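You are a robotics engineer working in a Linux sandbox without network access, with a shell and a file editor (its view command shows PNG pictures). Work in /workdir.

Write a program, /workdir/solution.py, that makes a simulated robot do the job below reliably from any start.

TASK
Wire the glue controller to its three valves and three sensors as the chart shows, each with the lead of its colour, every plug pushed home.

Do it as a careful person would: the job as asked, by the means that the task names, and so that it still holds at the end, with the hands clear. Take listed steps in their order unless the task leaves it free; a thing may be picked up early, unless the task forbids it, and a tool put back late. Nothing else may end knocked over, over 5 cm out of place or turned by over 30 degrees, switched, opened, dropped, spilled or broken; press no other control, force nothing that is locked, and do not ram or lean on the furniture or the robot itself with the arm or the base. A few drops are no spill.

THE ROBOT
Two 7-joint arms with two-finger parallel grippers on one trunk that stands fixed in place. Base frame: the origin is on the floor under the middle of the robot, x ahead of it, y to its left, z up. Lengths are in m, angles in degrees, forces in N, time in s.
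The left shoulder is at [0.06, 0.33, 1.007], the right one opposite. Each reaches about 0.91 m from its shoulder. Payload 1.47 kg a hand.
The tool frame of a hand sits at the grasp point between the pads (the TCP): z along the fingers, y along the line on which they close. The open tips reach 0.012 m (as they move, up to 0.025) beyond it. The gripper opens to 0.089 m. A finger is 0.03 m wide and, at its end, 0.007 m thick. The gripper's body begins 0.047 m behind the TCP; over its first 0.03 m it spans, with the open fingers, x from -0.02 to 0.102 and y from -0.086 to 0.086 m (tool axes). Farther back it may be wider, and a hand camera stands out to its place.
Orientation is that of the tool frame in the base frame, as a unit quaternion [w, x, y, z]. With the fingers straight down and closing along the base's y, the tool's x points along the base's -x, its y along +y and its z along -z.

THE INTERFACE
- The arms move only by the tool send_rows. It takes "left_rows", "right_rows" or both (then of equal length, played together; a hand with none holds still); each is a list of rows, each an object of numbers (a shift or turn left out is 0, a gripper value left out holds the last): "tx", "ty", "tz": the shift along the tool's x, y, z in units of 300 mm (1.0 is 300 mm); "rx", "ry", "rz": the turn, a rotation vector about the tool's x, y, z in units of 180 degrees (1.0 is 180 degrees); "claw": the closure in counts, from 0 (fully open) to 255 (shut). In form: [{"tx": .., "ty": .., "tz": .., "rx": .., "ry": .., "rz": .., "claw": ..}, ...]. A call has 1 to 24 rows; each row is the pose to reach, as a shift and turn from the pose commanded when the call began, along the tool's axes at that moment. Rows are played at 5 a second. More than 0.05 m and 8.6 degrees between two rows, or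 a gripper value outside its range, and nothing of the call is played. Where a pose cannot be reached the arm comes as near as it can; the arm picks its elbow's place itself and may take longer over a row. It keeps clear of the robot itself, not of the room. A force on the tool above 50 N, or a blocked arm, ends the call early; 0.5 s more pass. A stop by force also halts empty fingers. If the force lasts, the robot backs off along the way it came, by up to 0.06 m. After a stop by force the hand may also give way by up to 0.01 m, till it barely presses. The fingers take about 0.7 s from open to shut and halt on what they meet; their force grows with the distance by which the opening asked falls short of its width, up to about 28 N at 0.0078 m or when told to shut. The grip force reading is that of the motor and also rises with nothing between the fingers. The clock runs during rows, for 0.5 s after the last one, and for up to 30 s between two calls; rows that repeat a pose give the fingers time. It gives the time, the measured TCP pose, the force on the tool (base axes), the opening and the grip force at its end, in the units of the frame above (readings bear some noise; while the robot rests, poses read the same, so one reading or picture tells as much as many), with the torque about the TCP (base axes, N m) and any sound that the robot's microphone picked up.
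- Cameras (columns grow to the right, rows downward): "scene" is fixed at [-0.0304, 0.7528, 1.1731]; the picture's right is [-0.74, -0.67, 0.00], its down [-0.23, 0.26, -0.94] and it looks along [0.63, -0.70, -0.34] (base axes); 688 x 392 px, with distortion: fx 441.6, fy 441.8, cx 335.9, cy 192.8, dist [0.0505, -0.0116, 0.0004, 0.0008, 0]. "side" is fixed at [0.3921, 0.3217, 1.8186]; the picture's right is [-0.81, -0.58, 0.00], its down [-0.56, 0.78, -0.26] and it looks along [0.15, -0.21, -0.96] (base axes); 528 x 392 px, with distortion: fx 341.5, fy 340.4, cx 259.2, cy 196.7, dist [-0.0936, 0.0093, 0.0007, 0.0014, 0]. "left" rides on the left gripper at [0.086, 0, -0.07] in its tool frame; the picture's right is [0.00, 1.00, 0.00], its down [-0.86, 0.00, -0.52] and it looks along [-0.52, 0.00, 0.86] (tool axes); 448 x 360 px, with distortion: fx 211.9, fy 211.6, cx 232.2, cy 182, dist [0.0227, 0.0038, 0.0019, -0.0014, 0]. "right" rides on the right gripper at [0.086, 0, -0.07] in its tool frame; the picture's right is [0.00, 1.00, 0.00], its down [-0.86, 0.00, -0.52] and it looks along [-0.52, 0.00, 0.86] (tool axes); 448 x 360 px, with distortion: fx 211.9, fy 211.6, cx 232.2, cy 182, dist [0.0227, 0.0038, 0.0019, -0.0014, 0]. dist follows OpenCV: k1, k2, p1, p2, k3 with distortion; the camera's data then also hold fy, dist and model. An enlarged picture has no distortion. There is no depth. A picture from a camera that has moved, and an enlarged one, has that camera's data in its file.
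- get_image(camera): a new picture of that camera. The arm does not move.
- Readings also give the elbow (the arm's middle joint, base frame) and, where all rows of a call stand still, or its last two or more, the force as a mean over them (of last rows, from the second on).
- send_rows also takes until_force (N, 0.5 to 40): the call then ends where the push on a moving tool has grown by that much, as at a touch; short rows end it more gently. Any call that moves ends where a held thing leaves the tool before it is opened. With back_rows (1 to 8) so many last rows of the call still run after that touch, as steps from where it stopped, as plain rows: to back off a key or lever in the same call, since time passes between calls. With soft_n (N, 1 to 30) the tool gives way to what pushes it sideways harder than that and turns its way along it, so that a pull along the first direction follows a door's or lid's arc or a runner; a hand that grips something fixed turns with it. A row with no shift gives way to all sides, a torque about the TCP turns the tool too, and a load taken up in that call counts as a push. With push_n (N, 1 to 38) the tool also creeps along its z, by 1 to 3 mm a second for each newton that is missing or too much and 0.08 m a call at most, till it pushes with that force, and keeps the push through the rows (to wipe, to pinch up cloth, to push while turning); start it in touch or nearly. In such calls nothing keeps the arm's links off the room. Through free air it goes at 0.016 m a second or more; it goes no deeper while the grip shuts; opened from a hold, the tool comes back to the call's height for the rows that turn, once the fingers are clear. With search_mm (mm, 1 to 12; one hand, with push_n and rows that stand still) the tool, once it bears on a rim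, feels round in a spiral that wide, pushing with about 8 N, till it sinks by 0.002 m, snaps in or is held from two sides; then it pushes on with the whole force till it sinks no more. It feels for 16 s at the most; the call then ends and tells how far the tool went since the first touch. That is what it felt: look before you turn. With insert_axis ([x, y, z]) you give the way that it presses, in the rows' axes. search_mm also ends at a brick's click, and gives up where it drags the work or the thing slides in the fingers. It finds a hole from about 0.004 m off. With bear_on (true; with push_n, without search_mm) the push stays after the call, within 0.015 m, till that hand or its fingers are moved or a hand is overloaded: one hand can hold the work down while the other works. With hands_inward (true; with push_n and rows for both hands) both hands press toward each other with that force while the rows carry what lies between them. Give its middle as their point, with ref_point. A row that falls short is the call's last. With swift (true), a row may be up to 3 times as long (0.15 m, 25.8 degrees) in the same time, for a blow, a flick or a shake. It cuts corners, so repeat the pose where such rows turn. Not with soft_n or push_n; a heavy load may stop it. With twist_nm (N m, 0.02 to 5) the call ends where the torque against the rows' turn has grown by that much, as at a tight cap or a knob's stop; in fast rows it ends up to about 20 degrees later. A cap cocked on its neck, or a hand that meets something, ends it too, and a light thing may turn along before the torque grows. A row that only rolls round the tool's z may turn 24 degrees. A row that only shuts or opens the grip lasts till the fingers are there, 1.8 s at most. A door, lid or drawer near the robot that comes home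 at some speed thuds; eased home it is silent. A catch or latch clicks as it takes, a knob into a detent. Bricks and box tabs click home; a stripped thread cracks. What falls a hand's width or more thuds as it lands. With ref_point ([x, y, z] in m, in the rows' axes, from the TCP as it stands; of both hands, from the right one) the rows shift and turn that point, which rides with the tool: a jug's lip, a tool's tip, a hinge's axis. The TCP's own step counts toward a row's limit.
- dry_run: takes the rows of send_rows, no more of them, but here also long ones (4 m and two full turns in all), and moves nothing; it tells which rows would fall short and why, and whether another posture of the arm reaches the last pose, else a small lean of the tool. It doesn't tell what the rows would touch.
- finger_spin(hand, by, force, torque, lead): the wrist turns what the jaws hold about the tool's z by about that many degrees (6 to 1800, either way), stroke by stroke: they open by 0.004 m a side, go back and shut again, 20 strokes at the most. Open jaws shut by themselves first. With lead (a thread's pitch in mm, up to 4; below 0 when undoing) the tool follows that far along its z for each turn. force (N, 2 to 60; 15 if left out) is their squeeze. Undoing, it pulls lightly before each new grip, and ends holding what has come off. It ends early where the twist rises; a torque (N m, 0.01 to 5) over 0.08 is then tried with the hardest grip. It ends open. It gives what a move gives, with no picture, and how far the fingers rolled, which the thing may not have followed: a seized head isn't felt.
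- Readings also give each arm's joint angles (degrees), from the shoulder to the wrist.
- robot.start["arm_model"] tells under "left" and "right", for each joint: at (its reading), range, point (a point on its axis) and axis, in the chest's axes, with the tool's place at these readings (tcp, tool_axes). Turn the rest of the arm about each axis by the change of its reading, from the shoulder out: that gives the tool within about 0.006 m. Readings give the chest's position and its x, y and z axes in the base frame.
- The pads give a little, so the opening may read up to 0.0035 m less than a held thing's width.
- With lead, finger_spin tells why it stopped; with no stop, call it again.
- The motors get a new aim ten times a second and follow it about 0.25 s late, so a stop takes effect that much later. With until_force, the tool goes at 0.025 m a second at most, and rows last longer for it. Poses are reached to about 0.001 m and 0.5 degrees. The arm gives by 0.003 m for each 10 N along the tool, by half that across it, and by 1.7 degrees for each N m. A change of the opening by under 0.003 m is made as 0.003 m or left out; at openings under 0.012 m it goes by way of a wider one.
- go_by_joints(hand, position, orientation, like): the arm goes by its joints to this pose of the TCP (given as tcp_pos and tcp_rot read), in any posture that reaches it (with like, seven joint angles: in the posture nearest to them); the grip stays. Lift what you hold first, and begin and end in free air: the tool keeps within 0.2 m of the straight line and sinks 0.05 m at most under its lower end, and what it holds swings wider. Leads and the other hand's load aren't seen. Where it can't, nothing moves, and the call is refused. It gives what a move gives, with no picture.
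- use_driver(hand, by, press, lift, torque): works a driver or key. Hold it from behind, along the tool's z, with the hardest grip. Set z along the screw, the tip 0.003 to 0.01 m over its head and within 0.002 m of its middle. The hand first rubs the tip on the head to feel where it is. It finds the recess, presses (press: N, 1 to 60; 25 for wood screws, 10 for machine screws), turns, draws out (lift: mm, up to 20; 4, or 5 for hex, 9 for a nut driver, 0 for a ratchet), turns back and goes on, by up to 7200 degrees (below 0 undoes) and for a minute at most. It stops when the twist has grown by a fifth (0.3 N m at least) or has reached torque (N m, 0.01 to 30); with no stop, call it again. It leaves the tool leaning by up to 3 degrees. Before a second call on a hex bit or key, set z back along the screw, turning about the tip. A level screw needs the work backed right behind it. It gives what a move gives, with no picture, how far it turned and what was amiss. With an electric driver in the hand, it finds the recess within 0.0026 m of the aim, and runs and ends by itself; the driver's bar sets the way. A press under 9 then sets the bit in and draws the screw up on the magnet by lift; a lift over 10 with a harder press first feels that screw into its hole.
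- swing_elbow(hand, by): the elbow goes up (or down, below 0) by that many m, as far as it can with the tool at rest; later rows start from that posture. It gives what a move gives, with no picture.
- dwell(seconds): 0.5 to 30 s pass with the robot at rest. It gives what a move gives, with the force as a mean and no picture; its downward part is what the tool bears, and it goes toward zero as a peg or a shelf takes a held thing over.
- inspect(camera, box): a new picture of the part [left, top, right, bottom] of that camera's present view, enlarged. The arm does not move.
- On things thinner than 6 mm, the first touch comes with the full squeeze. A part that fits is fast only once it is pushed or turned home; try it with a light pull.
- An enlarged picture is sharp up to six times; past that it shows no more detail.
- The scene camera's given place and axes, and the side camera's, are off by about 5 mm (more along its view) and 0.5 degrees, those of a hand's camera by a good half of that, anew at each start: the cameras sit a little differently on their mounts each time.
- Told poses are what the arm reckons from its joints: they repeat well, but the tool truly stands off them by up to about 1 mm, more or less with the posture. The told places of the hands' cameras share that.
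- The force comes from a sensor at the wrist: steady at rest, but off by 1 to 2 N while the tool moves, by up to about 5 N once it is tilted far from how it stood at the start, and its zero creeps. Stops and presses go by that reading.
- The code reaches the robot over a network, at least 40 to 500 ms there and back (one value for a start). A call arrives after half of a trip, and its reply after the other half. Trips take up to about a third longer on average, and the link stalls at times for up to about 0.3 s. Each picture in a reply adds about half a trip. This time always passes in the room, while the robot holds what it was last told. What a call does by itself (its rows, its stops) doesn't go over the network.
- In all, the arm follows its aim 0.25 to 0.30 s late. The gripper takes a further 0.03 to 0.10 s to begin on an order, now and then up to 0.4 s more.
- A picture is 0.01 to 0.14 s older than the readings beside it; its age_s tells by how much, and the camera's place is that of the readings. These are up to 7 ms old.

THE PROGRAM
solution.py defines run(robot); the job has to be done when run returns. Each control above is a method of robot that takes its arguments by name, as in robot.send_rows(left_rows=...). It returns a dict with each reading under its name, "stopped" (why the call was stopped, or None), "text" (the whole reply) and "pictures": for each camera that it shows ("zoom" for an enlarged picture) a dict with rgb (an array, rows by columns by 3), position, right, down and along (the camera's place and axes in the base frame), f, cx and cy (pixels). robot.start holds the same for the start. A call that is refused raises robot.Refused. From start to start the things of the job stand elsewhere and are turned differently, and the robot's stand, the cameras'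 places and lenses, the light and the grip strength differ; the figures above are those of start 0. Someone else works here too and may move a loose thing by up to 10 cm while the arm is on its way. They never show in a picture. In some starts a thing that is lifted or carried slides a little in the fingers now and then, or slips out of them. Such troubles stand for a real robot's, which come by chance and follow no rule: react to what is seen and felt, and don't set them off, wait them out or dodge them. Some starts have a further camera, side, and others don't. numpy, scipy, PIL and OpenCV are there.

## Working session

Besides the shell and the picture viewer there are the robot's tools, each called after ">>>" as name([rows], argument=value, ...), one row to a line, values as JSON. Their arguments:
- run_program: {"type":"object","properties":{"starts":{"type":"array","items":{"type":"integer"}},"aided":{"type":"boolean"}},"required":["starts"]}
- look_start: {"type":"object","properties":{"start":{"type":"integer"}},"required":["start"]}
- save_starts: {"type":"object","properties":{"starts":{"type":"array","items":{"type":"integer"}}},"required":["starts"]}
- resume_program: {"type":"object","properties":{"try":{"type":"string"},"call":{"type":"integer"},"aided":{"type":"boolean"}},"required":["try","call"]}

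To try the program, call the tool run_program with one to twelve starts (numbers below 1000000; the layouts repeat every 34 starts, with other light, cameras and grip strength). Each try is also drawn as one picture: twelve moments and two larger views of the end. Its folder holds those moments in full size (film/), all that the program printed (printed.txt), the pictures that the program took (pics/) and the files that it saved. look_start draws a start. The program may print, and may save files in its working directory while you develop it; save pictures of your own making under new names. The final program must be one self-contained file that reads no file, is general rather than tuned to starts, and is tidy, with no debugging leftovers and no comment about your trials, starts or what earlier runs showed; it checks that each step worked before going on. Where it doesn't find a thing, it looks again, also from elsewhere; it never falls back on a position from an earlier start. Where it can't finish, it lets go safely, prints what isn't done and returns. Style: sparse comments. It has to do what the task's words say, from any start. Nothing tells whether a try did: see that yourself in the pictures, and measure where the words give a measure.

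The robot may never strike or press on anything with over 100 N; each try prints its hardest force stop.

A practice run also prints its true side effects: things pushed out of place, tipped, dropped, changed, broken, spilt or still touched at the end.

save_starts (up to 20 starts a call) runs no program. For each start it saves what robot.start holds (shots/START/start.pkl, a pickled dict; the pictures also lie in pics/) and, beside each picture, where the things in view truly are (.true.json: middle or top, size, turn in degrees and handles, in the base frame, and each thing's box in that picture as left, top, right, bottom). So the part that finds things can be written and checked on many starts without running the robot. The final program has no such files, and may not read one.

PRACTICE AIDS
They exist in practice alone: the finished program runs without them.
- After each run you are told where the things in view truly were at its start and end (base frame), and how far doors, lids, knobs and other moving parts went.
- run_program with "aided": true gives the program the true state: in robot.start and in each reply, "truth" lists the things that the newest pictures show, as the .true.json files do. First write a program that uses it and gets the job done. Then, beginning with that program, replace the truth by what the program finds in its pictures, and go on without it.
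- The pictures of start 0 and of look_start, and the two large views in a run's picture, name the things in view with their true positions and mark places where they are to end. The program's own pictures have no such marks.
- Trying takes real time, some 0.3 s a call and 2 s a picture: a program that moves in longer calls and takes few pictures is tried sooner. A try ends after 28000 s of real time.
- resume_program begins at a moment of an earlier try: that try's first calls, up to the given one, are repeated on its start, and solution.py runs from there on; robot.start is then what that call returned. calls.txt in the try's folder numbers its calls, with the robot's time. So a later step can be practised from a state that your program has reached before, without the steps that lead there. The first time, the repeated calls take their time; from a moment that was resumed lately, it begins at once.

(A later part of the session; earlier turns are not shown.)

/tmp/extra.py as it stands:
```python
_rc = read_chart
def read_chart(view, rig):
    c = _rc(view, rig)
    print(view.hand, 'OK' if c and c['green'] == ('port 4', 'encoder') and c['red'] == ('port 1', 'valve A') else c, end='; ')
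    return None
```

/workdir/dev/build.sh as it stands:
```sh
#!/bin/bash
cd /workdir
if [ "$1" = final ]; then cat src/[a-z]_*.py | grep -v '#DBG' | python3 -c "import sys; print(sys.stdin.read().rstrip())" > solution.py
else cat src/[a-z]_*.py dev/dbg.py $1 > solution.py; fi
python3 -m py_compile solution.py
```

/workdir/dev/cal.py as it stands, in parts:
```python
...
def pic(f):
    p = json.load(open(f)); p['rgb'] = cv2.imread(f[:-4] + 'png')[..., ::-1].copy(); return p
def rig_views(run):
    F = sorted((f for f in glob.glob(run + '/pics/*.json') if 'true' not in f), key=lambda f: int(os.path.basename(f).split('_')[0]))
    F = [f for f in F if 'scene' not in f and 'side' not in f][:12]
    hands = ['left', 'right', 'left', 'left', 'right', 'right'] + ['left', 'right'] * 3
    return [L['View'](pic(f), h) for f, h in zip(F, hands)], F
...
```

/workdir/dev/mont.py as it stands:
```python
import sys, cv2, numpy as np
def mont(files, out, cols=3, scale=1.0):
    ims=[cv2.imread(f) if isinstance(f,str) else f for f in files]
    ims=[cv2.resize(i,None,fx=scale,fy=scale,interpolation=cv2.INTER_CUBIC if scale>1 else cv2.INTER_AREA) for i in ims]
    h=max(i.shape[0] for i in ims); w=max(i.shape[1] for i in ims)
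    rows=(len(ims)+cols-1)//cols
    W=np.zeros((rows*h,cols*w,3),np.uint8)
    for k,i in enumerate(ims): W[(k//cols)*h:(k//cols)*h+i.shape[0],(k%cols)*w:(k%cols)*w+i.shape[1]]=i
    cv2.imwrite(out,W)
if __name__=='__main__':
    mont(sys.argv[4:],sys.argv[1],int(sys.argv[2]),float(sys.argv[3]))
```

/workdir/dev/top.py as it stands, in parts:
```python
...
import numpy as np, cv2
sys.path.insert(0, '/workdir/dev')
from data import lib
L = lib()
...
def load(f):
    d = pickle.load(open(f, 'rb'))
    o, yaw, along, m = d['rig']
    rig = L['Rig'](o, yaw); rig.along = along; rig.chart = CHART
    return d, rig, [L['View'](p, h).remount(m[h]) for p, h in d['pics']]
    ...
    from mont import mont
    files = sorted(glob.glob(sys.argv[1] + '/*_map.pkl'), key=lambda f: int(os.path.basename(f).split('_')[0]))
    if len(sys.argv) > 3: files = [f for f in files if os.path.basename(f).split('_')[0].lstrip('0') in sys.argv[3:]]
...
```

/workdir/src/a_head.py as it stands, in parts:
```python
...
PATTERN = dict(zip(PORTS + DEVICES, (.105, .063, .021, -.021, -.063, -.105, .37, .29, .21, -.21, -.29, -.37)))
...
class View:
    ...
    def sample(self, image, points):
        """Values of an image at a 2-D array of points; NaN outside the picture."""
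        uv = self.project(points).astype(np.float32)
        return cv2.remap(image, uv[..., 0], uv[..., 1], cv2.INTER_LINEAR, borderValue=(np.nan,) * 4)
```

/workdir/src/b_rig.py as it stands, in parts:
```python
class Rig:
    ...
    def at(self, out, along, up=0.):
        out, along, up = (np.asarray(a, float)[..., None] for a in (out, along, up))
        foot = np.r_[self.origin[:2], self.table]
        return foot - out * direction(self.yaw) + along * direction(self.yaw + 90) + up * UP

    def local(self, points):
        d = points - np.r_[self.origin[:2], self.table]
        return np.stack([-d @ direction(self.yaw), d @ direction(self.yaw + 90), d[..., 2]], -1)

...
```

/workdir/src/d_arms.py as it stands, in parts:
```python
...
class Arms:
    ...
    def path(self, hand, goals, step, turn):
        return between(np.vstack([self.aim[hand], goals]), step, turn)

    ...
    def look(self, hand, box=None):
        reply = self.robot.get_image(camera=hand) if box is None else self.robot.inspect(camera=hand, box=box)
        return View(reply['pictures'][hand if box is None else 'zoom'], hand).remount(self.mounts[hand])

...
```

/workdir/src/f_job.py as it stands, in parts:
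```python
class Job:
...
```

>>> run_program(starts=[200,201,202,203,204,205,206,207,208,209,210,211])

```text
start 200: the program ran to its end; ended at 1087 s after 592 calls; force stops 0; side effects: none; picture: runs/032_start200/film.png
truly, at the start (base frame, m): red lead middle [0.628, -0.314, 0.743]; red plug middle [0.598, -0.19, 0.748], turned -86.0 degrees; red plug middle [0.648, -0.188, 0.748], turned -82.0 degrees; yellow lead middle [0.46, 0.226, 0.743]; yellow plug middle [0.429, 0.104, 0.748], turned -98.0 degrees; yellow plug middle [0.479, 0.101, 0.748], turned -97.0 degrees; blue lead middle [0.536, -0.084, 0.743]; blue plug middle [0.544, 0.046, 0.748], turned -151.0 degrees; blue plug middle [0.585, 0.016, 0.748], turned -118.0 degrees; white lead middle [0.473, -0.373, 0.743]; white plug middle [0.448, -0.249, 0.748], turned -84.0 degrees; white plug middle [0.498, -0.249, 0.748], turned -89.0 degrees; green lead middle [0.584, 0.277, 0.743]; green plug middle [0.573, 0.151, 0.748], turned -78.0 degrees; green plug middle [0.623, 0.157, 0.748], turned -82.0 degrees; black lead middle [0.419, 0.016, 0.742]
truly, at the end (base frame, m): red lead middle [0.566, 0.257, 0.766]; red plug middle [0.665, 0.39, 0.793], turned -162.0 degrees; red plug middle [0.665, 0.125, 0.792], turned 163.0 degrees; yellow lead middle [0.577, 0.196, 0.771]; yellow plug middle [0.665, 0.31, 0.792], turned 50.0 degrees; yellow plug middle [0.665, 0.083, 0.792], turned 60.0 degrees; blue lead middle [0.574, 0.126, 0.777]; blue plug middle [0.665, 0.23, 0.792], turned -120.0 degrees; blue plug middle [0.665, 0.041, 0.793], turned 10.0 degrees; white lead middle [0.564, -0.115, 0.773]; white plug middle [0.665, -0.043, 0.793], turned -132.0 degrees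; white plug middle [0.665, -0.19, 0.792], turned 98.0 degrees; green lead middle [0.574, -0.134, 0.772]; green plug middle [0.665, -0.001, 0.792], turned 14.0 degrees; green plug middle [0.665, -0.27, 0.792], turned 43.0 degrees; black lead middle [0.574, -0.221, 0.775]
All twelve plugs are home.

start 201: the program ran to its end; ended at 1176 s after 649 calls; force stops 0; side effects: none; picture: runs/032_start201/film.png
truly, at the start (base frame, m): red lead middle [0.685, -0.468, 0.743]; red plug middle [0.637, -0.351, 0.748], turned 101.0 degrees; red plug middle [0.687, -0.34, 0.748], turned -76.0 degrees; yellow lead middle [0.523, 0.241, 0.744]; yellow plug middle [0.51, 0.113, 0.748], turned 151.0 degrees; yellow plug middle [0.531, 0.124, 0.748], turned -96.0 degrees; blue lead middle [0.647, -0.242, 0.743]; blue plug middle [0.653, -0.117, 0.748], turned -105.0 degrees; blue plug middle [0.702, -0.127, 0.748], turned -105.0 degrees; white lead middle [0.557, -0.426, 0.743]; white plug middle [0.537, -0.301, 0.748], turned -86.0 degrees; white plug middle [0.587, -0.303, 0.748], turned -92.0 degrees; green lead middle [0.593, 0.195, 0.743]; green plug middle [0.646, 0.079, 0.748], turned -54.0 degrees; green plug middle [0.684, 0.11, 0.748], turned -49.0 degrees; black lead middle [0.513, -0.037, 0.743]
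truly, at the end (base frame, m): red lead middle [0.624, 0.102, 0.774]; red plug middle [0.715, -0.025, 0.792], turned -175.0 degrees; red plug middle [0.715, 0.24, 0.792], turned 168.0 degrees; yellow lead middle [0.617, 0.047, 0.774]; yellow plug middle [0.715, 0.16, 0.792], turned 56.0 degrees; yellow plug middle [0.715, -0.067, 0.793], turned 13.0 degrees; blue lead middle [0.62, -0.016, 0.77]; blue plug middle [0.715, -0.109, 0.792], turned -137.0 degrees; blue plug middle [0.715, 0.08, 0.792], turned 153.0 degrees; white lead middle [0.611, -0.265, 0.765]; white plug middle [0.715, -0.34, 0.792], turned -79.0 degrees; white plug middle [0.715, -0.193, 0.791], turned -17.0 degrees; green lead middle [0.647, -0.292, 0.775]; green plug middle [0.715, -0.42, 0.792], turned 90.0 degrees; green plug middle [0.715, -0.151, 0.792], turned 89.0 degrees; black lead middle [0.616, -0.367, 0.767]
All twelve plugs are home.

start 202: the program ran to its end; ended at 1259 s after 575 calls; force stops 0; side effects: none; picture: runs/032_start202/film.png
truly, at the start (base frame, m): red lead middle [0.575, -0.394, 0.743]; red plug middle [0.516, -0.282, 0.748], turned -97.0 degrees; red plug middle [0.564, -0.268, 0.748], turned -68.0 degrees; yellow lead middle [0.417, 0.265, 0.743]; yellow plug middle [0.409, 0.139, 0.748], turned 99.0 degrees; yellow plug middle [0.459, 0.146, 0.748], turned 80.0 degrees; blue lead middle [0.513, -0.251, 0.743]; blue plug middle [0.512, -0.125, 0.748], turned -100.0 degrees; blue plug middle [0.561, -0.134, 0.748], turned -97.0 degrees; white lead middle [0.408, -0.464, 0.743]; white plug middle [0.402, -0.338, 0.748], turned -92.0 degrees; white plug middle [0.451, -0.345, 0.748], turned -98.0 degrees; green lead middle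 [0.595, 0.249, 0.743]; green plug middle [0.536, 0.139, 0.748], turned -108.0 degrees; green plug middle [0.583, 0.121, 0.748], turned -111.0 degrees; black lead middle [0.443, 0.057, 0.745]
truly, at the end (base frame, m): red lead middle [0.533, 0.156, 0.77]; red plug middle [0.615, 0.025, 0.792], turned 120.0 degrees; red plug middle [0.615, 0.29, 0.792], turned -73.0 degrees; yellow lead middle [0.513, 0.1, 0.77]; yellow plug middle [0.615, 0.21, 0.792], turned -128.0 degrees; yellow plug middle [0.615, -0.017, 0.793], turned -45.0 degrees; blue lead middle [0.509, 0.04, 0.773]; blue plug middle [0.615, -0.059, 0.792], turned 152.0 degrees; blue plug middle [0.615, 0.13, 0.792], turned 90.0 degrees; white lead middle [0.511, -0.214, 0.768]; white plug middle [0.615, -0.29, 0.792], turned -144.0 degrees; white plug middle [0.615, -0.143, 0.793], turned -163.0 degrees; green lead middle [0.527, -0.235, 0.774]; green plug middle [0.615, -0.101, 0.792], turned 33.0 degrees; green plug middle [0.615, -0.37, 0.792], turned 0.0 degrees; black lead middle [0.549, -0.33, 0.79]
All twelve plugs are home.

start 203: the program ran to its end; ended at 1197 s after 615 calls; force stops 0; side effects: none; picture: runs/032_start203/film.png
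truly, at the start (base frame, m): red lead middle [0.6, -0.437, 0.743]; red plug middle [0.549, -0.326, 0.748], turned -67.0 degrees; red plug middle [0.596, -0.308, 0.748], turned -59.0 degrees; yellow lead middle [0.397, 0.225, 0.743]; yellow plug middle [0.382, 0.1, 0.748], turned -91.0 degrees; yellow plug middle [0.432, 0.104, 0.748], turned -89.0 degrees; blue lead middle [0.492, -0.258, 0.743]; blue plug middle [0.502, -0.132, 0.748], turned -102.0 degrees; blue plug middle [0.55, -0.145, 0.748], turned -102.0 degrees; white lead middle [0.402, -0.374, 0.744]; white plug middle [0.434, -0.252, 0.748], turned -94.0 degrees; white plug middle [0.479, -0.274, 0.748], turned -103.0 degrees; green lead middle [0.496, 0.262, 0.743]; green plug middle [0.472, 0.138, 0.748], turned -84.0 degrees; green plug middle [0.522, 0.138, 0.748], turned -88.0 degrees; black lead middle [0.453, -0.041, 0.743]
truly, at the end (base frame, m): red lead middle [0.522, 0.157, 0.778]; red plug middle [0.615, 0.025, 0.792], turned -141.0 degrees; red plug middle [0.615, 0.29, 0.792], turned 90.0 degrees; yellow lead middle [0.516, 0.1, 0.773]; yellow plug middle [0.615, 0.21, 0.792], turned -90.0 degrees; yellow plug middle [0.615, -0.017, 0.792], turned -42.0 degrees; blue lead middle [0.534, 0.039, 0.768]; blue plug middle [0.615, 0.13, 0.791], turned -53.0 degrees; blue plug middle [0.615, -0.059, 0.792], turned -28.0 degrees; white lead middle [0.497, -0.221, 0.77]; white plug middle [0.615, -0.143, 0.793], turned -166.0 degrees; white plug middle [0.615, -0.29, 0.793], turned -140.0 degrees; green lead middle [0.545, -0.238, 0.775]; green plug middle [0.615, -0.37, 0.792], turned 1.0 degrees; green plug middle [0.615, -0.101, 0.792], turned 50.0 degrees; black lead middle [0.517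, -0.313, 0.772]
The yellow lead slipped out of the fingers; looking for it again.
All twelve plugs are home.

start 204: the program ran to its end; ended at 1045 s after 554 calls; force stops 0; side effects: none; picture: runs/032_start204/film.png
truly, at the start (base frame, m): red lead middle [0.649, -0.342, 0.743]; red plug middle [0.602, -0.226, 0.748], turned -74.0 degrees; red plug middle [0.651, -0.214, 0.748], turned -70.0 degrees; yellow lead middle [0.448, 0.471, 0.743]; yellow plug middle [0.473, 0.347, 0.748], turned -73.0 degrees; yellow plug middle [0.519, 0.367, 0.748], turned -70.0 degrees; blue lead middle [0.506, 0.07, 0.744]; blue plug middle [0.531, 0.191, 0.748], turned -85.0 degrees; blue plug middle [0.581, 0.175, 0.748], turned -114.0 degrees; white lead middle [0.467, -0.234, 0.743]; white plug middle [0.441, -0.11, 0.748], turned -84.0 degrees; white plug middle [0.491, -0.11, 0.748], turned -89.0 degrees; green lead middle [0.506, 0.385, 0.744]; green plug middle [0.551, 0.266, 0.748], turned -109.0 degrees; green plug middle [0.593, 0.293, 0.748], turned -138.0 degrees; black lead middle [0.479, 0.084, 0.744]
truly, at the end (base frame, m): red lead middle [0.575, 0.306, 0.774]; red plug middle [0.665, 0.175, 0.792], turned 104.0 degrees; red plug middle [0.665, 0.44, 0.792], turned -149.0 degrees; yellow lead middle [0.584, 0.245, 0.775]; yellow plug middle [0.665, 0.133, 0.793], turned -5.0 degrees; yellow plug middle [0.665, 0.36, 0.792], turned -49.0 degrees; blue lead middle [0.568, 0.183, 0.775]; blue plug middle [0.665, 0.28, 0.792], turned 177.0 degrees; blue plug middle [0.665, 0.091, 0.792], turned 89.0 degrees; white lead middle [0.561, -0.068, 0.768]; white plug middle [0.665, -0.14, 0.792], turned 146.0 degrees; white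 plug middle [0.665, 0.007, 0.792], turned -26.0 degrees; green lead middle [0.567, -0.083, 0.766]; green plug middle [0.665, -0.22, 0.793], turned -40.0 degrees; green plug middle [0.665, 0.049, 0.792], turned 43.0 degrees; black lead middle [0.57, -0.165, 0.769]
All twelve plugs are home.

start 205: the program ran to its end; ended at 1112 s after 618 calls; force stops 0; side effects: none; picture: runs/032_start205/film.png
truly, at the start (base frame, m): red lead middle [0.528, -0.344, 0.743]; red plug middle [0.455, -0.241, 0.748], turned -64.0 degrees; red plug middle [0.501, -0.22, 0.748], turned -61.0 degrees; yellow lead middle [0.377, 0.334, 0.743]; yellow plug middle [0.35, 0.21, 0.748], turned -96.0 degrees; yellow plug middle [0.4, 0.21, 0.748], turned -94.0 degrees; blue lead middle [0.544, -0.108, 0.743]; blue plug middle [0.496, 0.007, 0.748], turned -76.0 degrees; blue plug middle [0.545, 0.02, 0.748], turned -73.0 degrees; white lead middle [0.374, -0.4, 0.743]; white plug middle [0.359, -0.275, 0.748], turned -89.0 degrees; white plug middle [0.408, -0.279, 0.748], turned -93.0 degrees; green lead middle [0.551, 0.336, 0.743]; green plug middle [0.493, 0.234, 0.748], turned -116.0 degrees; green plug middle [0.535, 0.207, 0.748], turned -126.0 degrees; black lead middle [0.4, -0.068, 0.743]
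truly, at the end (base frame, m): red lead middle [0.479, 0.203, 0.774]; red plug middle [0.565, 0.075, 0.791], turned -47.0 degrees; red plug middle [0.565, 0.34, 0.792], turned 152.0 degrees; yellow lead middle [0.457, 0.152, 0.771]; yellow plug middle [0.565, 0.033, 0.793], turned 7.0 degrees; yellow plug middle [0.565, 0.26, 0.793], turned 26.0 degrees; blue lead middle [0.452, 0.089, 0.766]; blue plug middle [0.565, 0.18, 0.792], turned 165.0 degrees; blue plug middle [0.565, -0.009, 0.792], turned 67.0 degrees; white lead middle [0.455, -0.177, 0.773]; white plug middle [0.565, -0.24, 0.793], turned 31.0 degrees; white plug middle [0.565, -0.093, 0.792], turned -157.0 degrees; green lead middle [0.497, -0.187, 0.776]; green plug middle [0.565, -0.32, 0.793], turned 20.0 degrees; green plug middle [0.565, -0.051, 0.792], turned 4.0 degrees; black lead middle [0.49, -0.268, 0.77]
All twelve plugs are home.

start 206: the program ran to its end; ended at 1176 s after 562 calls; force stops 0; side effects: none; picture: runs/032_start206/film.png
truly, at the start (base frame, m): red lead middle [0.555, -0.308, 0.743]; red plug middle [0.52, -0.187, 0.748], turned -84.0 degrees; red plug middle [0.57, -0.183, 0.748], turned -80.0 degrees; yellow lead middle [0.426, 0.394, 0.743]; yellow plug middle [0.409, 0.269, 0.748], turned -92.0 degrees; yellow plug middle [0.459, 0.272, 0.748], turned -92.0 degrees; blue lead middle [0.495, -0.046, 0.743]; blue plug middle [0.488, 0.08, 0.748], turned -97.0 degrees; blue plug middle [0.538, 0.073, 0.748], turned -94.0 degrees; white lead middle [0.385, -0.275, 0.743]; white plug middle [0.393, -0.149, 0.748], turned -102.0 degrees; white plug middle [0.441, -0.162, 0.748], turned -103.0 degrees; green lead middle [0.492, 0.284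, 0.743]; green plug middle [0.507, 0.155, 0.748], turned -51.0 degrees; green plug middle [0.548, 0.184, 0.748], turned -64.0 degrees; black lead middle [0.4, 0.081, 0.743]
truly, at the end (base frame, m): red lead middle [0.532, 0.307, 0.774]; red plug middle [0.615, 0.175, 0.792], turned 165.0 degrees; red plug middle [0.615, 0.44, 0.792], turned -34.0 degrees; yellow lead middle [0.513, 0.254, 0.768]; yellow plug middle [0.615, 0.36, 0.793], turned -142.0 degrees; yellow plug middle [0.615, 0.133, 0.792], turned 27.0 degrees; blue lead middle [0.525, 0.18, 0.769]; blue plug middle [0.615, 0.28, 0.792], turned 86.0 degrees; blue plug middle [0.615, 0.091, 0.792], turned 109.0 degrees; white lead middle [0.504, -0.072, 0.776]; white plug middle [0.615, -0.14, 0.793], turned -90.0 degrees; white plug middle [0.615, 0.007, 0.792], turned 164.0 degrees; green lead middle [0.523, -0.087, 0.761]; green plug middle [0.615, 0.049, 0.792], turned 51.0 degrees; green plug middle [0.615, -0.22, 0.792], turned 13.0 degrees; black lead middle [0.521, -0.17, 0.774]
All twelve plugs are home.

start 207: the program ran to its end; ended at 1881 s after 925 calls; force stops 0; side effects: none; picture: runs/032_start207/film.png
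truly, at the start (base frame, m): red lead middle [0.456, -0.433, 0.744]; red plug middle [0.499, -0.313, 0.748], turned -149.0 degrees; red plug middle [0.54, -0.34, 0.748], turned -165.0 degrees; yellow lead middle [0.309, 0.298, 0.742]; yellow plug middle [0.345, 0.178, 0.748], turned -101.0 degrees; yellow plug middle [0.389, 0.201, 0.748], turned -133.0 degrees; blue lead middle [0.461, -0.22, 0.743]; blue plug middle [0.456, -0.092, 0.748], turned -106.0 degrees; blue plug middle [0.505, -0.104, 0.748], turned -104.0 degrees; white lead middle [0.398, -0.446, 0.744]; white plug middle [0.34, -0.334, 0.748], turned -6.0 degrees; white plug middle [0.388, -0.32, 0.748], turned -4.0 degrees; green lead middle [0.541, 0.229, 0.743]; green plug middle [0.468, 0.135, 0.748], turned -123.0 degrees; green plug middle [0.507, 0.104, 0.748], turned -131.0 degrees; black lead middle [0.352, -0.101, 0.743]
truly, at the end (base frame, m): red lead middle [0.488, 0.157, 0.769]; red plug middle [0.565, 0.025, 0.792], turned 54.0 degrees; red plug middle [0.565, 0.29, 0.792], turned 114.0 degrees; yellow lead middle [0.465, 0.102, 0.772]; yellow plug middle [0.565, 0.21, 0.792], turned -87.0 degrees; yellow plug middle [0.565, -0.017, 0.792], turned -130.0 degrees; blue lead middle [0.517, 0.05, 0.806]; blue plug middle [0.564, 0.13, 0.791], turned 51.0 degrees; blue plug middle [0.565, -0.059, 0.792], turned 141.0 degrees; white lead middle [0.462, -0.217, 0.774]; white plug middle [0.565, -0.143, 0.792], turned 166.0 degrees; white plug middle [0.565, -0.29, 0.792], turned -90.0 degrees; green lead middle [0.535, -0.221, 0.803]; green plug middle [0.565, -0.37, 0.792], turned -90.0 degrees; green plug middle [0.565, -0.101, 0.792], turned -91.0 degrees; black lead middle [0.49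, -0.326, 0.771]
All twelve plugs are home.

start 208: the program ran to its end; ended at 996 s after 579 calls; force stops 0; side effects: none; picture: runs/032_start208/film.png
truly, at the start (base frame, m): red lead middle [0.58, -0.324, 0.743]; red plug middle [0.52, -0.212, 0.748], turned -72.0 degrees; red plug middle [0.568, -0.197, 0.748], turned -68.0 degrees; yellow lead middle [0.469, 0.325, 0.743]; yellow plug middle [0.404, 0.217, 0.748], turned 88.0 degrees; yellow plug middle [0.452, 0.2, 0.748], turned -110.0 degrees; blue lead middle [0.577, -0.083, 0.743]; blue plug middle [0.553, 0.041, 0.748], turned -90.0 degrees; blue plug middle [0.603, 0.04, 0.748], turned -87.0 degrees; white lead middle [0.477, -0.273, 0.743]; white plug middle [0.411, -0.165, 0.748], turned -65.0 degrees; white plug middle [0.458, -0.148, 0.748], turned -69.0 degrees; green lead middle [0.501, 0.354, 0.745]; green plug middle [0.51, 0.227, 0.748], turned -40.0 degrees; green plug middle [0.558, 0.243, 0.748], turned -40.0 degrees; black lead middle [0.44, 0.138, 0.743]
truly, at the end (base frame, m): red lead middle [0.519, 0.254, 0.773]; red plug middle [0.615, 0.125, 0.792], turned 103.0 degrees; red plug middle [0.615, 0.39, 0.793], turned -165.0 degrees; yellow lead middle [0.517, 0.199, 0.779]; yellow plug middle [0.615, 0.31, 0.793], turned -14.0 degrees; yellow plug middle [0.615, 0.083, 0.793], turned 19.0 degrees; blue lead middle [0.503, 0.138, 0.765]; blue plug middle [0.615, 0.23, 0.792], turned -119.0 degrees; blue plug middle [0.615, 0.041, 0.792], turned 125.0 degrees; white lead middle [0.511, -0.114, 0.768]; white plug middle [0.615, -0.19, 0.792], turned -154.0 degrees; white plug middle [0.615, -0.043, 0.793], turned -140.0 degrees; green lead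 middle [0.544, -0.135, 0.774]; green plug middle [0.615, -0.27, 0.792], turned -89.0 degrees; green plug middle [0.615, -0.001, 0.792], turned 54.0 degrees; black lead middle [0.545, -0.201, 0.77]
All twelve plugs are home.

start 209: the program ran to its end; ended at 1258 s after 736 calls; force stops 0; side effects: none; picture: runs/032_start209/film.png
truly, at the start (base frame, m): red lead middle [0.548, -0.327, 0.743]; red plug middle [0.492, -0.219, 0.748], turned -64.0 degrees; red plug middle [0.537, -0.197, 0.748], turned -56.0 degrees; yellow lead middle [0.405, 0.35, 0.743]; yellow plug middle [0.361, 0.232, 0.748], turned -104.0 degrees; yellow plug middle [0.41, 0.224, 0.748], turned -102.0 degrees; blue lead middle [0.494, -0.023, 0.743]; blue plug middle [0.487, 0.103, 0.748], turned -97.0 degrees; blue plug middle [0.536, 0.096, 0.748], turned -94.0 degrees; white lead middle [0.375, -0.299, 0.743]; white plug middle [0.332, -0.18, 0.748], turned -76.0 degrees; white plug middle [0.382, -0.173, 0.748], turned -81.0 degrees; green lead middle [0.534, 0.402, 0.743]; green plug middle [0.467, 0.294, 0.748], turned -105.0 degrees; green plug middle [0.514, 0.277, 0.748], turned -109.0 degrees; black lead middle [0.325, 0.125, 0.743]
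truly, at the end (base frame, m): red lead middle [0.482, 0.253, 0.779]; red plug middle [0.565, 0.125, 0.792], turned 179.0 degrees; red plug middle [0.564, 0.39, 0.793], turned 175.0 degrees; yellow lead middle [0.479, 0.208, 0.789]; yellow plug middle [0.565, 0.31, 0.791], turned -90.0 degrees; yellow plug middle [0.565, 0.083, 0.792], turned -93.0 degrees; blue lead middle [0.452, 0.144, 0.773]; blue plug middle [0.565, 0.23, 0.792], turned 147.0 degrees; blue plug middle [0.565, 0.041, 0.792], turned 89.0 degrees; white lead middle [0.455, -0.121, 0.802]; white plug middle [0.565, -0.19, 0.792], turned -90.0 degrees; white plug middle [0.565, -0.043, 0.793], turned 173.0 degrees; green lead middle [0.478, -0.152, 0.781]; green plug middle [0.565, -0.001, 0.792], turned 73.0 degrees; green plug middle [0.565, -0.27, 0.792], turned 90.0 degrees; black lead middle [0.477, -0.217, 0.782]
All twelve plugs are home.

start 210: the program ran to its end; ended at 1150 s after 626 calls; force stops 0; side effects: none; picture: runs/032_start210/film.png
truly, at the start (base frame, m): red lead middle [0.593, -0.351, 0.743]; red plug middle [0.594, -0.225, 0.748], turned -101.0 degrees; red plug middle [0.643, -0.234, 0.748], turned -95.0 degrees; yellow lead middle [0.393, 0.321, 0.73]; yellow plug middle [0.432, 0.204, 0.748], turned -157.0 degrees; yellow plug middle [0.459, 0.222, 0.748], turned -146.0 degrees; blue lead middle [0.649, -0.1, 0.743]; blue plug middle [0.59, -0.001, 0.748], turned -60.0 degrees; blue plug middle [0.63, 0.029, 0.748], turned -49.0 degrees; white lead middle [0.523, -0.411, 0.744]; white plug middle [0.449, -0.314, 0.748], turned -3.0 degrees; white plug middle [0.468, -0.297, 0.748], turned -24.0 degrees; green lead middle [0.515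, 0.288, 0.743]; green plug middle [0.549, 0.166, 0.748], turned -54.0 degrees; green plug middle [0.593, 0.189, 0.748], turned -67.0 degrees; black lead middle [0.463, 0.048, 0.743]
truly, at the end (base frame, m): red lead middle [0.574, 0.207, 0.775]; red plug middle [0.665, 0.075, 0.793], turned 167.0 degrees; red plug middle [0.665, 0.34, 0.793], turned -163.0 degrees; yellow lead middle [0.583, 0.15, 0.771]; yellow plug middle [0.665, 0.033, 0.793], turned -91.0 degrees; yellow plug middle [0.665, 0.26, 0.792], turned -90.0 degrees; blue lead middle [0.567, 0.093, 0.775]; blue plug middle [0.665, 0.18, 0.792], turned -107.0 degrees; blue plug middle [0.665, -0.009, 0.792], turned 90.0 degrees; white lead middle [0.561, -0.167, 0.77]; white plug middle [0.665, -0.24, 0.793], turned 154.0 degrees; white plug middle [0.665, -0.093, 0.793], turned -167.0 degrees; green lead middle [0.583, -0.175, 0.797]; green plug middle [0.665, -0.32, 0.792], turned -90.0 degrees; green plug middle [0.665, -0.051, 0.793], turned 152.0 degrees; black lead middle [0.571, -0.265, 0.772]
All twelve plugs are home.

start 211: the program ran to its end; ended at 1105 s after 588 calls; force stops 0; side effects: none; picture: runs/032_start211/film.png
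truly, at the start (base frame, m): red lead middle [0.611, -0.401, 0.743]; red plug middle [0.57, -0.281, 0.748], turned -81.0 degrees; red plug middle [0.619, -0.275, 0.748], turned -77.0 degrees; yellow lead middle [0.523, 0.263, 0.743]; yellow plug middle [0.455, 0.157, 0.748], turned -117.0 degrees; yellow plug middle [0.502, 0.138, 0.748], turned -115.0 degrees; blue lead middle [0.574, -0.109, 0.743]; blue plug middle [0.581, 0.017, 0.748], turned -103.0 degrees; blue plug middle [0.629, 0.005, 0.748], turned -100.0 degrees; white lead middle [0.444, -0.45, 0.743]; white plug middle [0.43, -0.325, 0.748], turned -89.0 degrees; white plug middle [0.48, -0.329, 0.748], turned -94.0 degrees; green lead middle [0.645, 0.287, 0.743]; green plug middle [0.606, 0.167, 0.748], turned -91.0 degrees; green plug middle [0.656, 0.161, 0.748], turned -95.0 degrees; black lead middle [0.421, -0.045, 0.743]
truly, at the end (base frame, m): red lead middle [0.564, 0.147, 0.777]; red plug middle [0.665, 0.29, 0.792], turned -90.0 degrees; red plug middle [0.665, 0.025, 0.792], turned -41.0 degrees; yellow lead middle [0.571, 0.106, 0.773]; yellow plug middle [0.665, 0.21, 0.792], turned -91.0 degrees; yellow plug middle [0.665, -0.017, 0.793], turned 26.0 degrees; blue lead middle [0.569, 0.036, 0.769]; blue plug middle [0.665, -0.059, 0.792], turned 28.0 degrees; blue plug middle [0.665, 0.13, 0.793], turned -178.0 degrees; white lead middle [0.557, -0.219, 0.782]; white plug middle [0.665, -0.29, 0.792], turned 152.0 degrees; white plug middle [0.665, -0.143, 0.792], turned -158.0 degrees; green lead middle [0.583, -0.234, 0.771]; green plug middle [0.665, -0.101, 0.792], turned -139.0 degrees; green plug middle [0.665, -0.37, 0.792], turned -109.0 degrees; black lead middle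 [0.565, -0.309, 0.778]
The red lead slipped out of the fingers; looking for it again.
All twelve plugs are home.
```

```bash
cd /workdir; cat > dev/ends.py <<'E'
"""ends.py 032 out.png : the seated plugs in each try's last survey, seen from above"""
import sys,glob,os; sys.path.insert(0,'/workdir/dev')
from top import load, L
from cal import pic
import numpy as np, cv2
rigs={}
for run in sorted(glob.glob('runs/0[23][0-9]_start*'), reverse=True):
    if not os.path.isdir(run): continue
    s=int(run.split('start')[1]); F=sorted(glob.glob(run+'/*_map.pkl'))
    if s%34 not in rigs and len(F)>2: rigs[s%34]=load(F[1])[1]
R=[]
for run in sorted(glob.glob(f'runs/{sys.argv[1]}_start*')):
    s=int(run.split('start')[1]); rig=rigs[s%34]
    J=sorted(glob.glob(run+'/pics/*.json'), key=lambda j:int(os.path.basename(j).split('_')[0]))[-4:]
    V=[L['View'](pic(j),'left') for j in J]; parts=[]
    for a0,a1 in ((.395,.185),(.13,0),(0,-.13),(-.185,-.395)):
        out,al=np.mgrid[-.008:.045:.0006, a0:a1:-.0006]; g=rig.at(out,al,.056)
        def q(v): return -np.isnan(v.sample(v.gray,g)).mean()*10 - abs(rig.local(v.position)[1]-(a0+a1)/2)
        parts+=[np.nan_to_num(max(V,key=q).sample(V[0].rgb*0+max(V,key=q).rgb,g)), np.zeros((out.shape[0],4,3))]
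    im=np.ascontiguousarray(np.clip(np.hstack(parts)*1.35,0,255).astype(np.uint8)[...,::-1]); cv2.putText(im,str(s),(2,84),0,.5,(255,0,255),1); R.append(im)
cv2.imwrite(sys.argv[2], np.vstack(R))
E
python3 dev/ends.py 032 /tmp/a.png
```

```text
(no output)
```

View /tmp/a.png

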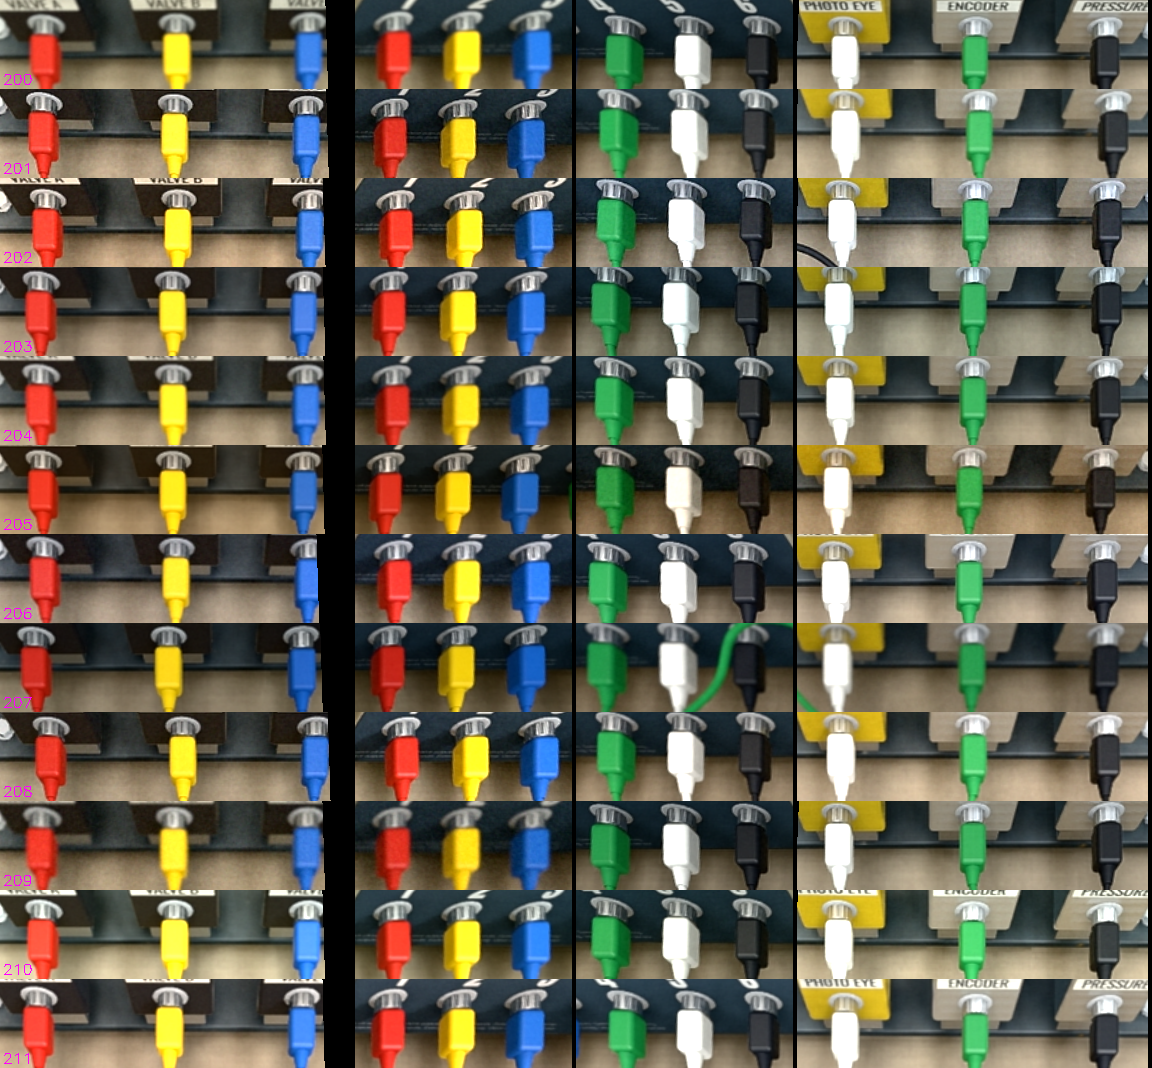

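View /workdir/runs/032_start207/film.png

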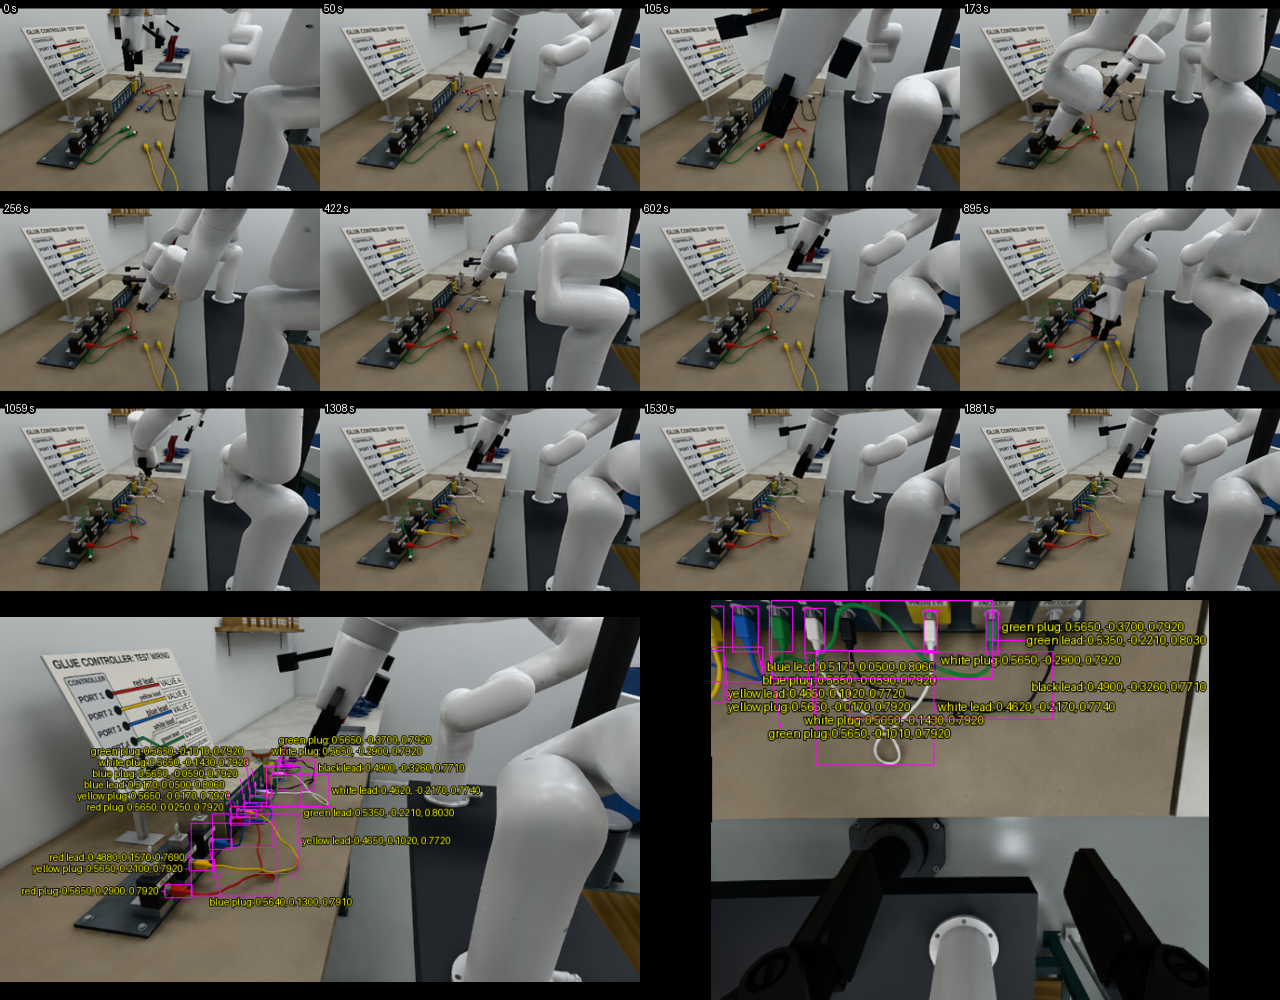

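```bash
cd /workdir; cat > dev/surv.py <<'E'
"""surv.py run_dir out.png first last : the surveys of a try without logs, seen from above"""
import sys,glob,os,json; sys.path.insert(0,'/workdir/dev')
from top import load, L
from cal import pic
from mont import mont
import numpy as np, cv2
run=sys.argv[1]; s=int(run.split('start')[1])
for r in sorted(glob.glob('runs/0[23][0-9]_start*'), reverse=True):
    F=sorted(glob.glob(r+'/*_map.pkl'))
    if os.path.isdir(r) and int(r.split('start')[1])%34==s%34 and len(F)>2: rig=load(F[1])[1]; break
calls=[l.split() for l in open(run+'/calls.txt') if l[0].isdigit()]
shots=[c for c in calls if c[3] in ('inspect','get_image')]
J=sorted([j for j in glob.glob(run+'/pics/*.json') if not os.path.basename(j).startswith('000') and 'true' not in j], key=lambda j:int(os.path.basename(j).split('_')[0]))
print(len(shots),len(J))
S=[i for i in range(len(shots)-3) if int(shots[i+3][0])-int(shots[i][0])==3 and json.load(open(J[i]))['position'][2]>1.08][1:]
print([(k,shots[i][0],shots[i][1]) for k,i in enumerate(S)])
ims=[]
for k in map(int,sys.argv[3:]):
    i=S[k]; step=.0018; out,along=np.mgrid[-.1:.32:step,.52:-.52:-step]; grid=rig.at(out,along,.004)
    img=np.zeros(out.shape+(3,),np.float32); best=np.zeros(out.shape)
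    for j in J[i:i+4]:
        v=L['View'](pic(j),'left'); x=v.sample(v.rgb,grid); w=L['unit'](v.position-grid)[...,2]*~np.isnan(x[...,0])
        img=np.where((w>best)[...,None],x,img); best=np.maximum(w,best)
    img=np.ascontiguousarray(np.clip(img*130/np.median(img.max(2)),0,255).astype(np.uint8)[...,::-1])
    cv2.putText(img,f'{k} {shots[i][1]}s',(3,14),0,.5,(0,255,255),1); ims.append(img)
if ims: mont(ims,sys.argv[2],2)
E
python3 dev/surv.py runs/032_start207 /tmp/a.png
```

```text
262 262
[(0, '18', '28.9'), (1, '30', '51.8'), (2, '65', '134.6'), (3, '95', '191.2'), (4, '129', '272.6'), (5, '139', '287.1'), (6, '155', '338.7'), (7, '170', '390.3'), (8, '201', '448.5'), (9, '249', '550.5'), (10, '269', '587.1'), (11, '279', '602.3'), (12, '297', '644.1'), (13, '329', '721.5'), (14, '345', '751.2'), (15, '363', '804.8'), (16, '398', '887.2'), (17, '429', '953.9'), (18, '463', '1030.5'), (19, '480', '1081.5'), (20, '523', '1165.6'), (21, '536', '1188.4'), (22, '549', '1209.2'), (23, '557', '1221.5'), (24, '570', '1247.3'), (25, '579', '1260.2'), (26, '589', '1276.3'), (27, '597', '1288.4'), (28, '609', '1304.7'), (29, '624', '1329.0'), (30, '636', '1348.7'), (31, '645', '1361.6'), (32, '653', '1372.4'), (33, '661', '1384.2'), (34, '669', '1395.7'), (35, '687', '1446.9'), (36, '723', '1528.0'), (37, '733', '1541.6'), (38, '750', '1576.8'), (39, '782', '1639.7'), (40, '922', '1879.2')]
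```

```bash
cd /workdir; python3 dev/surv.py runs/032_start207 /tmp/a.png 12 13 14 15 20 27 34 35 >/dev/null
```

```text
(no output)
```

View /tmp/a.png

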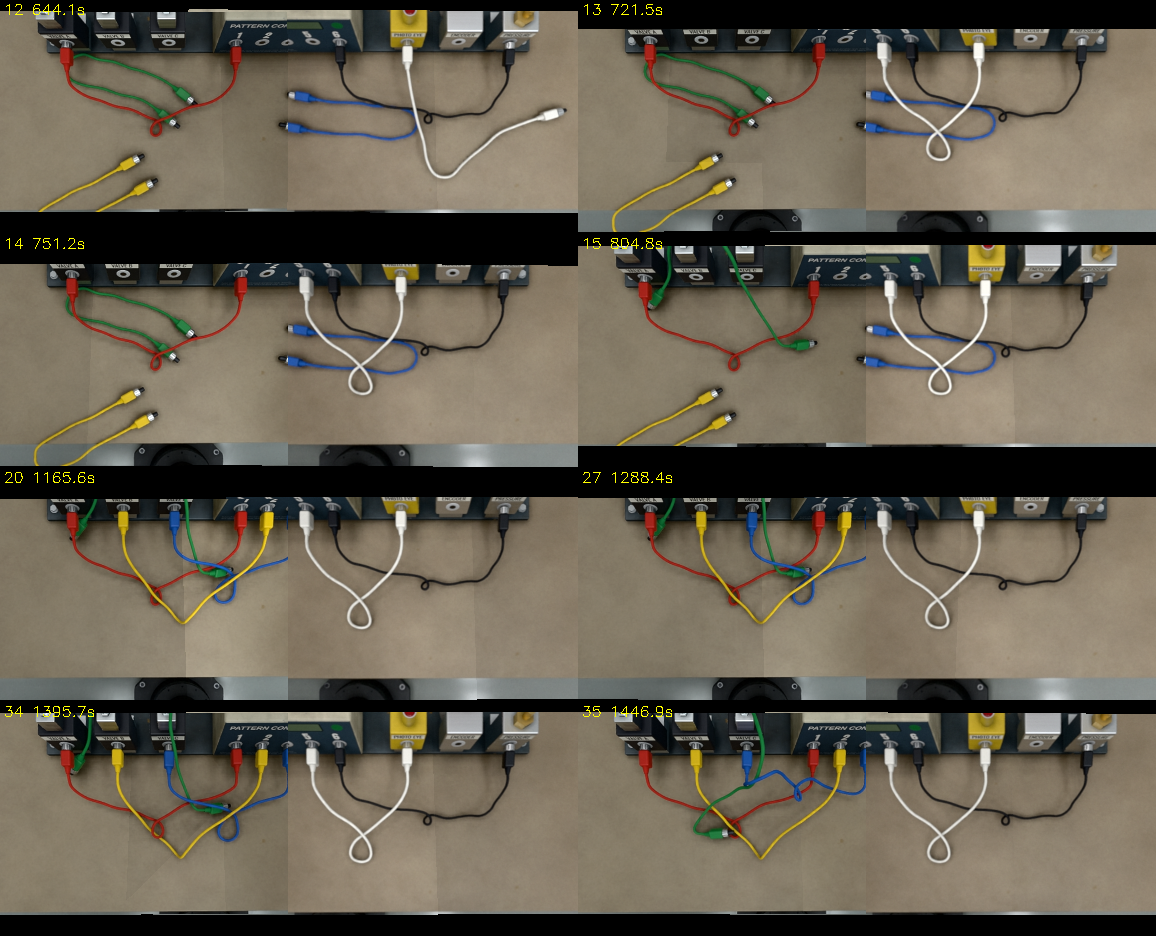

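```bash
cd /workdir; dev/build.sh
```

```text
(no output)
```

>>> run_program(starts=[207], aided=true)

```text
start 207: the program ran to its end; ended at 1194 s after 595 calls; force stops 0; side effects: none; picture: runs/033_start207/film.png
truly, at the start (base frame, m): red lead middle [0.456, -0.433, 0.744]; red plug middle [0.499, -0.313, 0.748], turned -149.0 degrees; red plug middle [0.54, -0.34, 0.748], turned -165.0 degrees; yellow lead middle [0.309, 0.298, 0.742]; yellow plug middle [0.345, 0.178, 0.748], turned -101.0 degrees; yellow plug middle [0.389, 0.201, 0.748], turned -133.0 degrees; blue lead middle [0.461, -0.22, 0.743]; blue plug middle [0.456, -0.092, 0.748], turned -106.0 degrees; blue plug middle [0.505, -0.104, 0.748], turned -104.0 degrees; white lead middle [0.398, -0.446, 0.744]; white plug middle [0.34, -0.334, 0.748], turned -6.0 degrees; white plug middle [0.388, -0.32, 0.748], turned -4.0 degrees; green lead middle [0.541, 0.229, 0.743]; green plug middle [0.468, 0.135, 0.748], turned -123.0 degrees; green plug middle [0.507, 0.104, 0.748], turned -131.0 degrees; black lead middle [0.352, -0.101, 0.743]
truly, at the end (base frame, m): red lead middle [0.477, 0.155, 0.774]; red plug middle [0.565, 0.025, 0.792], turned 137.0 degrees; red plug middle [0.565, 0.29, 0.792], turned -88.0 degrees; yellow lead middle [0.462, 0.1, 0.773]; yellow plug middle [0.565, 0.21, 0.793], turned 177.0 degrees; yellow plug middle [0.565, -0.017, 0.792], turned -48.0 degrees; blue lead middle [0.451, 0.036, 0.775]; blue plug middle [0.565, 0.13, 0.793], turned -137.0 degrees; blue plug middle [0.565, -0.059, 0.792], turned 162.0 degrees; white lead middle [0.463, -0.214, 0.773]; white plug middle [0.565, -0.143, 0.792], turned 22.0 degrees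; white plug middle [0.565, -0.29, 0.793], turned -90.0 degrees; green lead middle [0.468, -0.241, 0.766]; green plug middle [0.565, -0.37, 0.792], turned 18.0 degrees; green plug middle [0.565, -0.101, 0.792], turned 77.0 degrees; black lead middle [0.471, -0.32, 0.764]
All twelve plugs are home.
```

```bash
cd /workdir; sed -n '329,364p' runs/032_start207/calls.txt | awk '{printf "%s:%s:%s ", $1,$2,substr($4,1,4)}'; echo; cat > /tmp/ex.py <<'E'
_f = Job.find_rig
def _g(self):
    _f(self); self.plan.filled = set(PATTERN) - {'port 4', 'encoder'}; self.plan.snags['green'] = 1
    return True
Job.find_rig = _g
Job.press_home = lambda self, s: None
E
python3 dev/resume.py $(ls runs/033_start207/*_map.pkl | sed -n 3p) /tmp/ex.py
```

```text
329:721.5:insp 330:722.1:insp 331:722.8:insp 332:723.4:insp 333:725.8:dry_ 334:730.0:send 335:730.4:insp 336:732.1:send 337:732.6:insp 338:735.0:send 339:738.6:send 340:740.0:send 341:742.9:send 342:744.4:send 343:748.7:send 344:750.8:go_b 345:751.2:insp 346:751.9:insp 347:752.5:insp 348:753.1:insp 349:755.4:dry_ 350:758.2:send 351:758.6:insp 352:760.6:send 353:763.3:send 354:764.6:send 355:783.8:send 356:788.5:send 357:794.2:send 358:795.9:send 359:798.0:send 360:799.3:send 361:801.1:send 362:804.4:send 363:804.8:insp 364:805.4:insp 
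```

>>> resume_program(try="runs/032_start207", call=522, aided=true)

```text
start 207: the program ran to its end; ended at 1428 s after 135 calls; force stops 0; side effects: none; picture: runs/034_start207/film.png
truly, at the start (base frame, m): red lead middle [0.456, -0.433, 0.744]; red plug middle [0.499, -0.313, 0.748], turned -149.0 degrees; red plug middle [0.54, -0.34, 0.748], turned -165.0 degrees; yellow lead middle [0.309, 0.298, 0.742]; yellow plug middle [0.345, 0.178, 0.748], turned -101.0 degrees; yellow plug middle [0.389, 0.201, 0.748], turned -133.0 degrees; blue lead middle [0.461, -0.22, 0.743]; blue plug middle [0.456, -0.092, 0.748], turned -106.0 degrees; blue plug middle [0.505, -0.104, 0.748], turned -104.0 degrees; white lead middle [0.398, -0.446, 0.744]; white plug middle [0.34, -0.334, 0.748], turned -6.0 degrees; white plug middle [0.388, -0.32, 0.748], turned -4.0 degrees; green lead middle [0.541, 0.229, 0.743]; green plug middle [0.468, 0.135, 0.748], turned -123.0 degrees; green plug middle [0.507, 0.104, 0.748], turned -131.0 degrees; black lead middle [0.352, -0.101, 0.743]
truly, at the end (base frame, m): red lead middle [0.485, 0.156, 0.769]; red plug middle [0.565, 0.025, 0.792], turned 72.0 degrees; red plug middle [0.564, 0.289, 0.792], turned 24.0 degrees; yellow lead middle [0.464, 0.102, 0.772]; yellow plug middle [0.565, 0.21, 0.792], turned -142.0 degrees; yellow plug middle [0.564, -0.017, 0.791], turned -156.0 degrees; blue lead middle [0.486, 0.033, 0.774]; blue plug middle [0.563, 0.129, 0.793], turned 129.0 degrees; blue plug middle [0.565, -0.059, 0.792], turned -172.0 degrees; white lead middle [0.467, -0.223, 0.783]; white plug middle [0.565, -0.143, 0.792], turned 155.0 degrees; white plug middle [0.565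, -0.29, 0.792], turned -90.0 degrees; green lead middle [0.466, -0.236, 0.768]; green plug middle [0.565, -0.37, 0.792], turned -21.0 degrees; green plug middle [0.564, -0.101, 0.792], turned 91.0 degrees; black lead middle [0.489, -0.328, 0.774]
The green lead slipped out of the fingers; looking for it again.
All twelve plugs are home.
```

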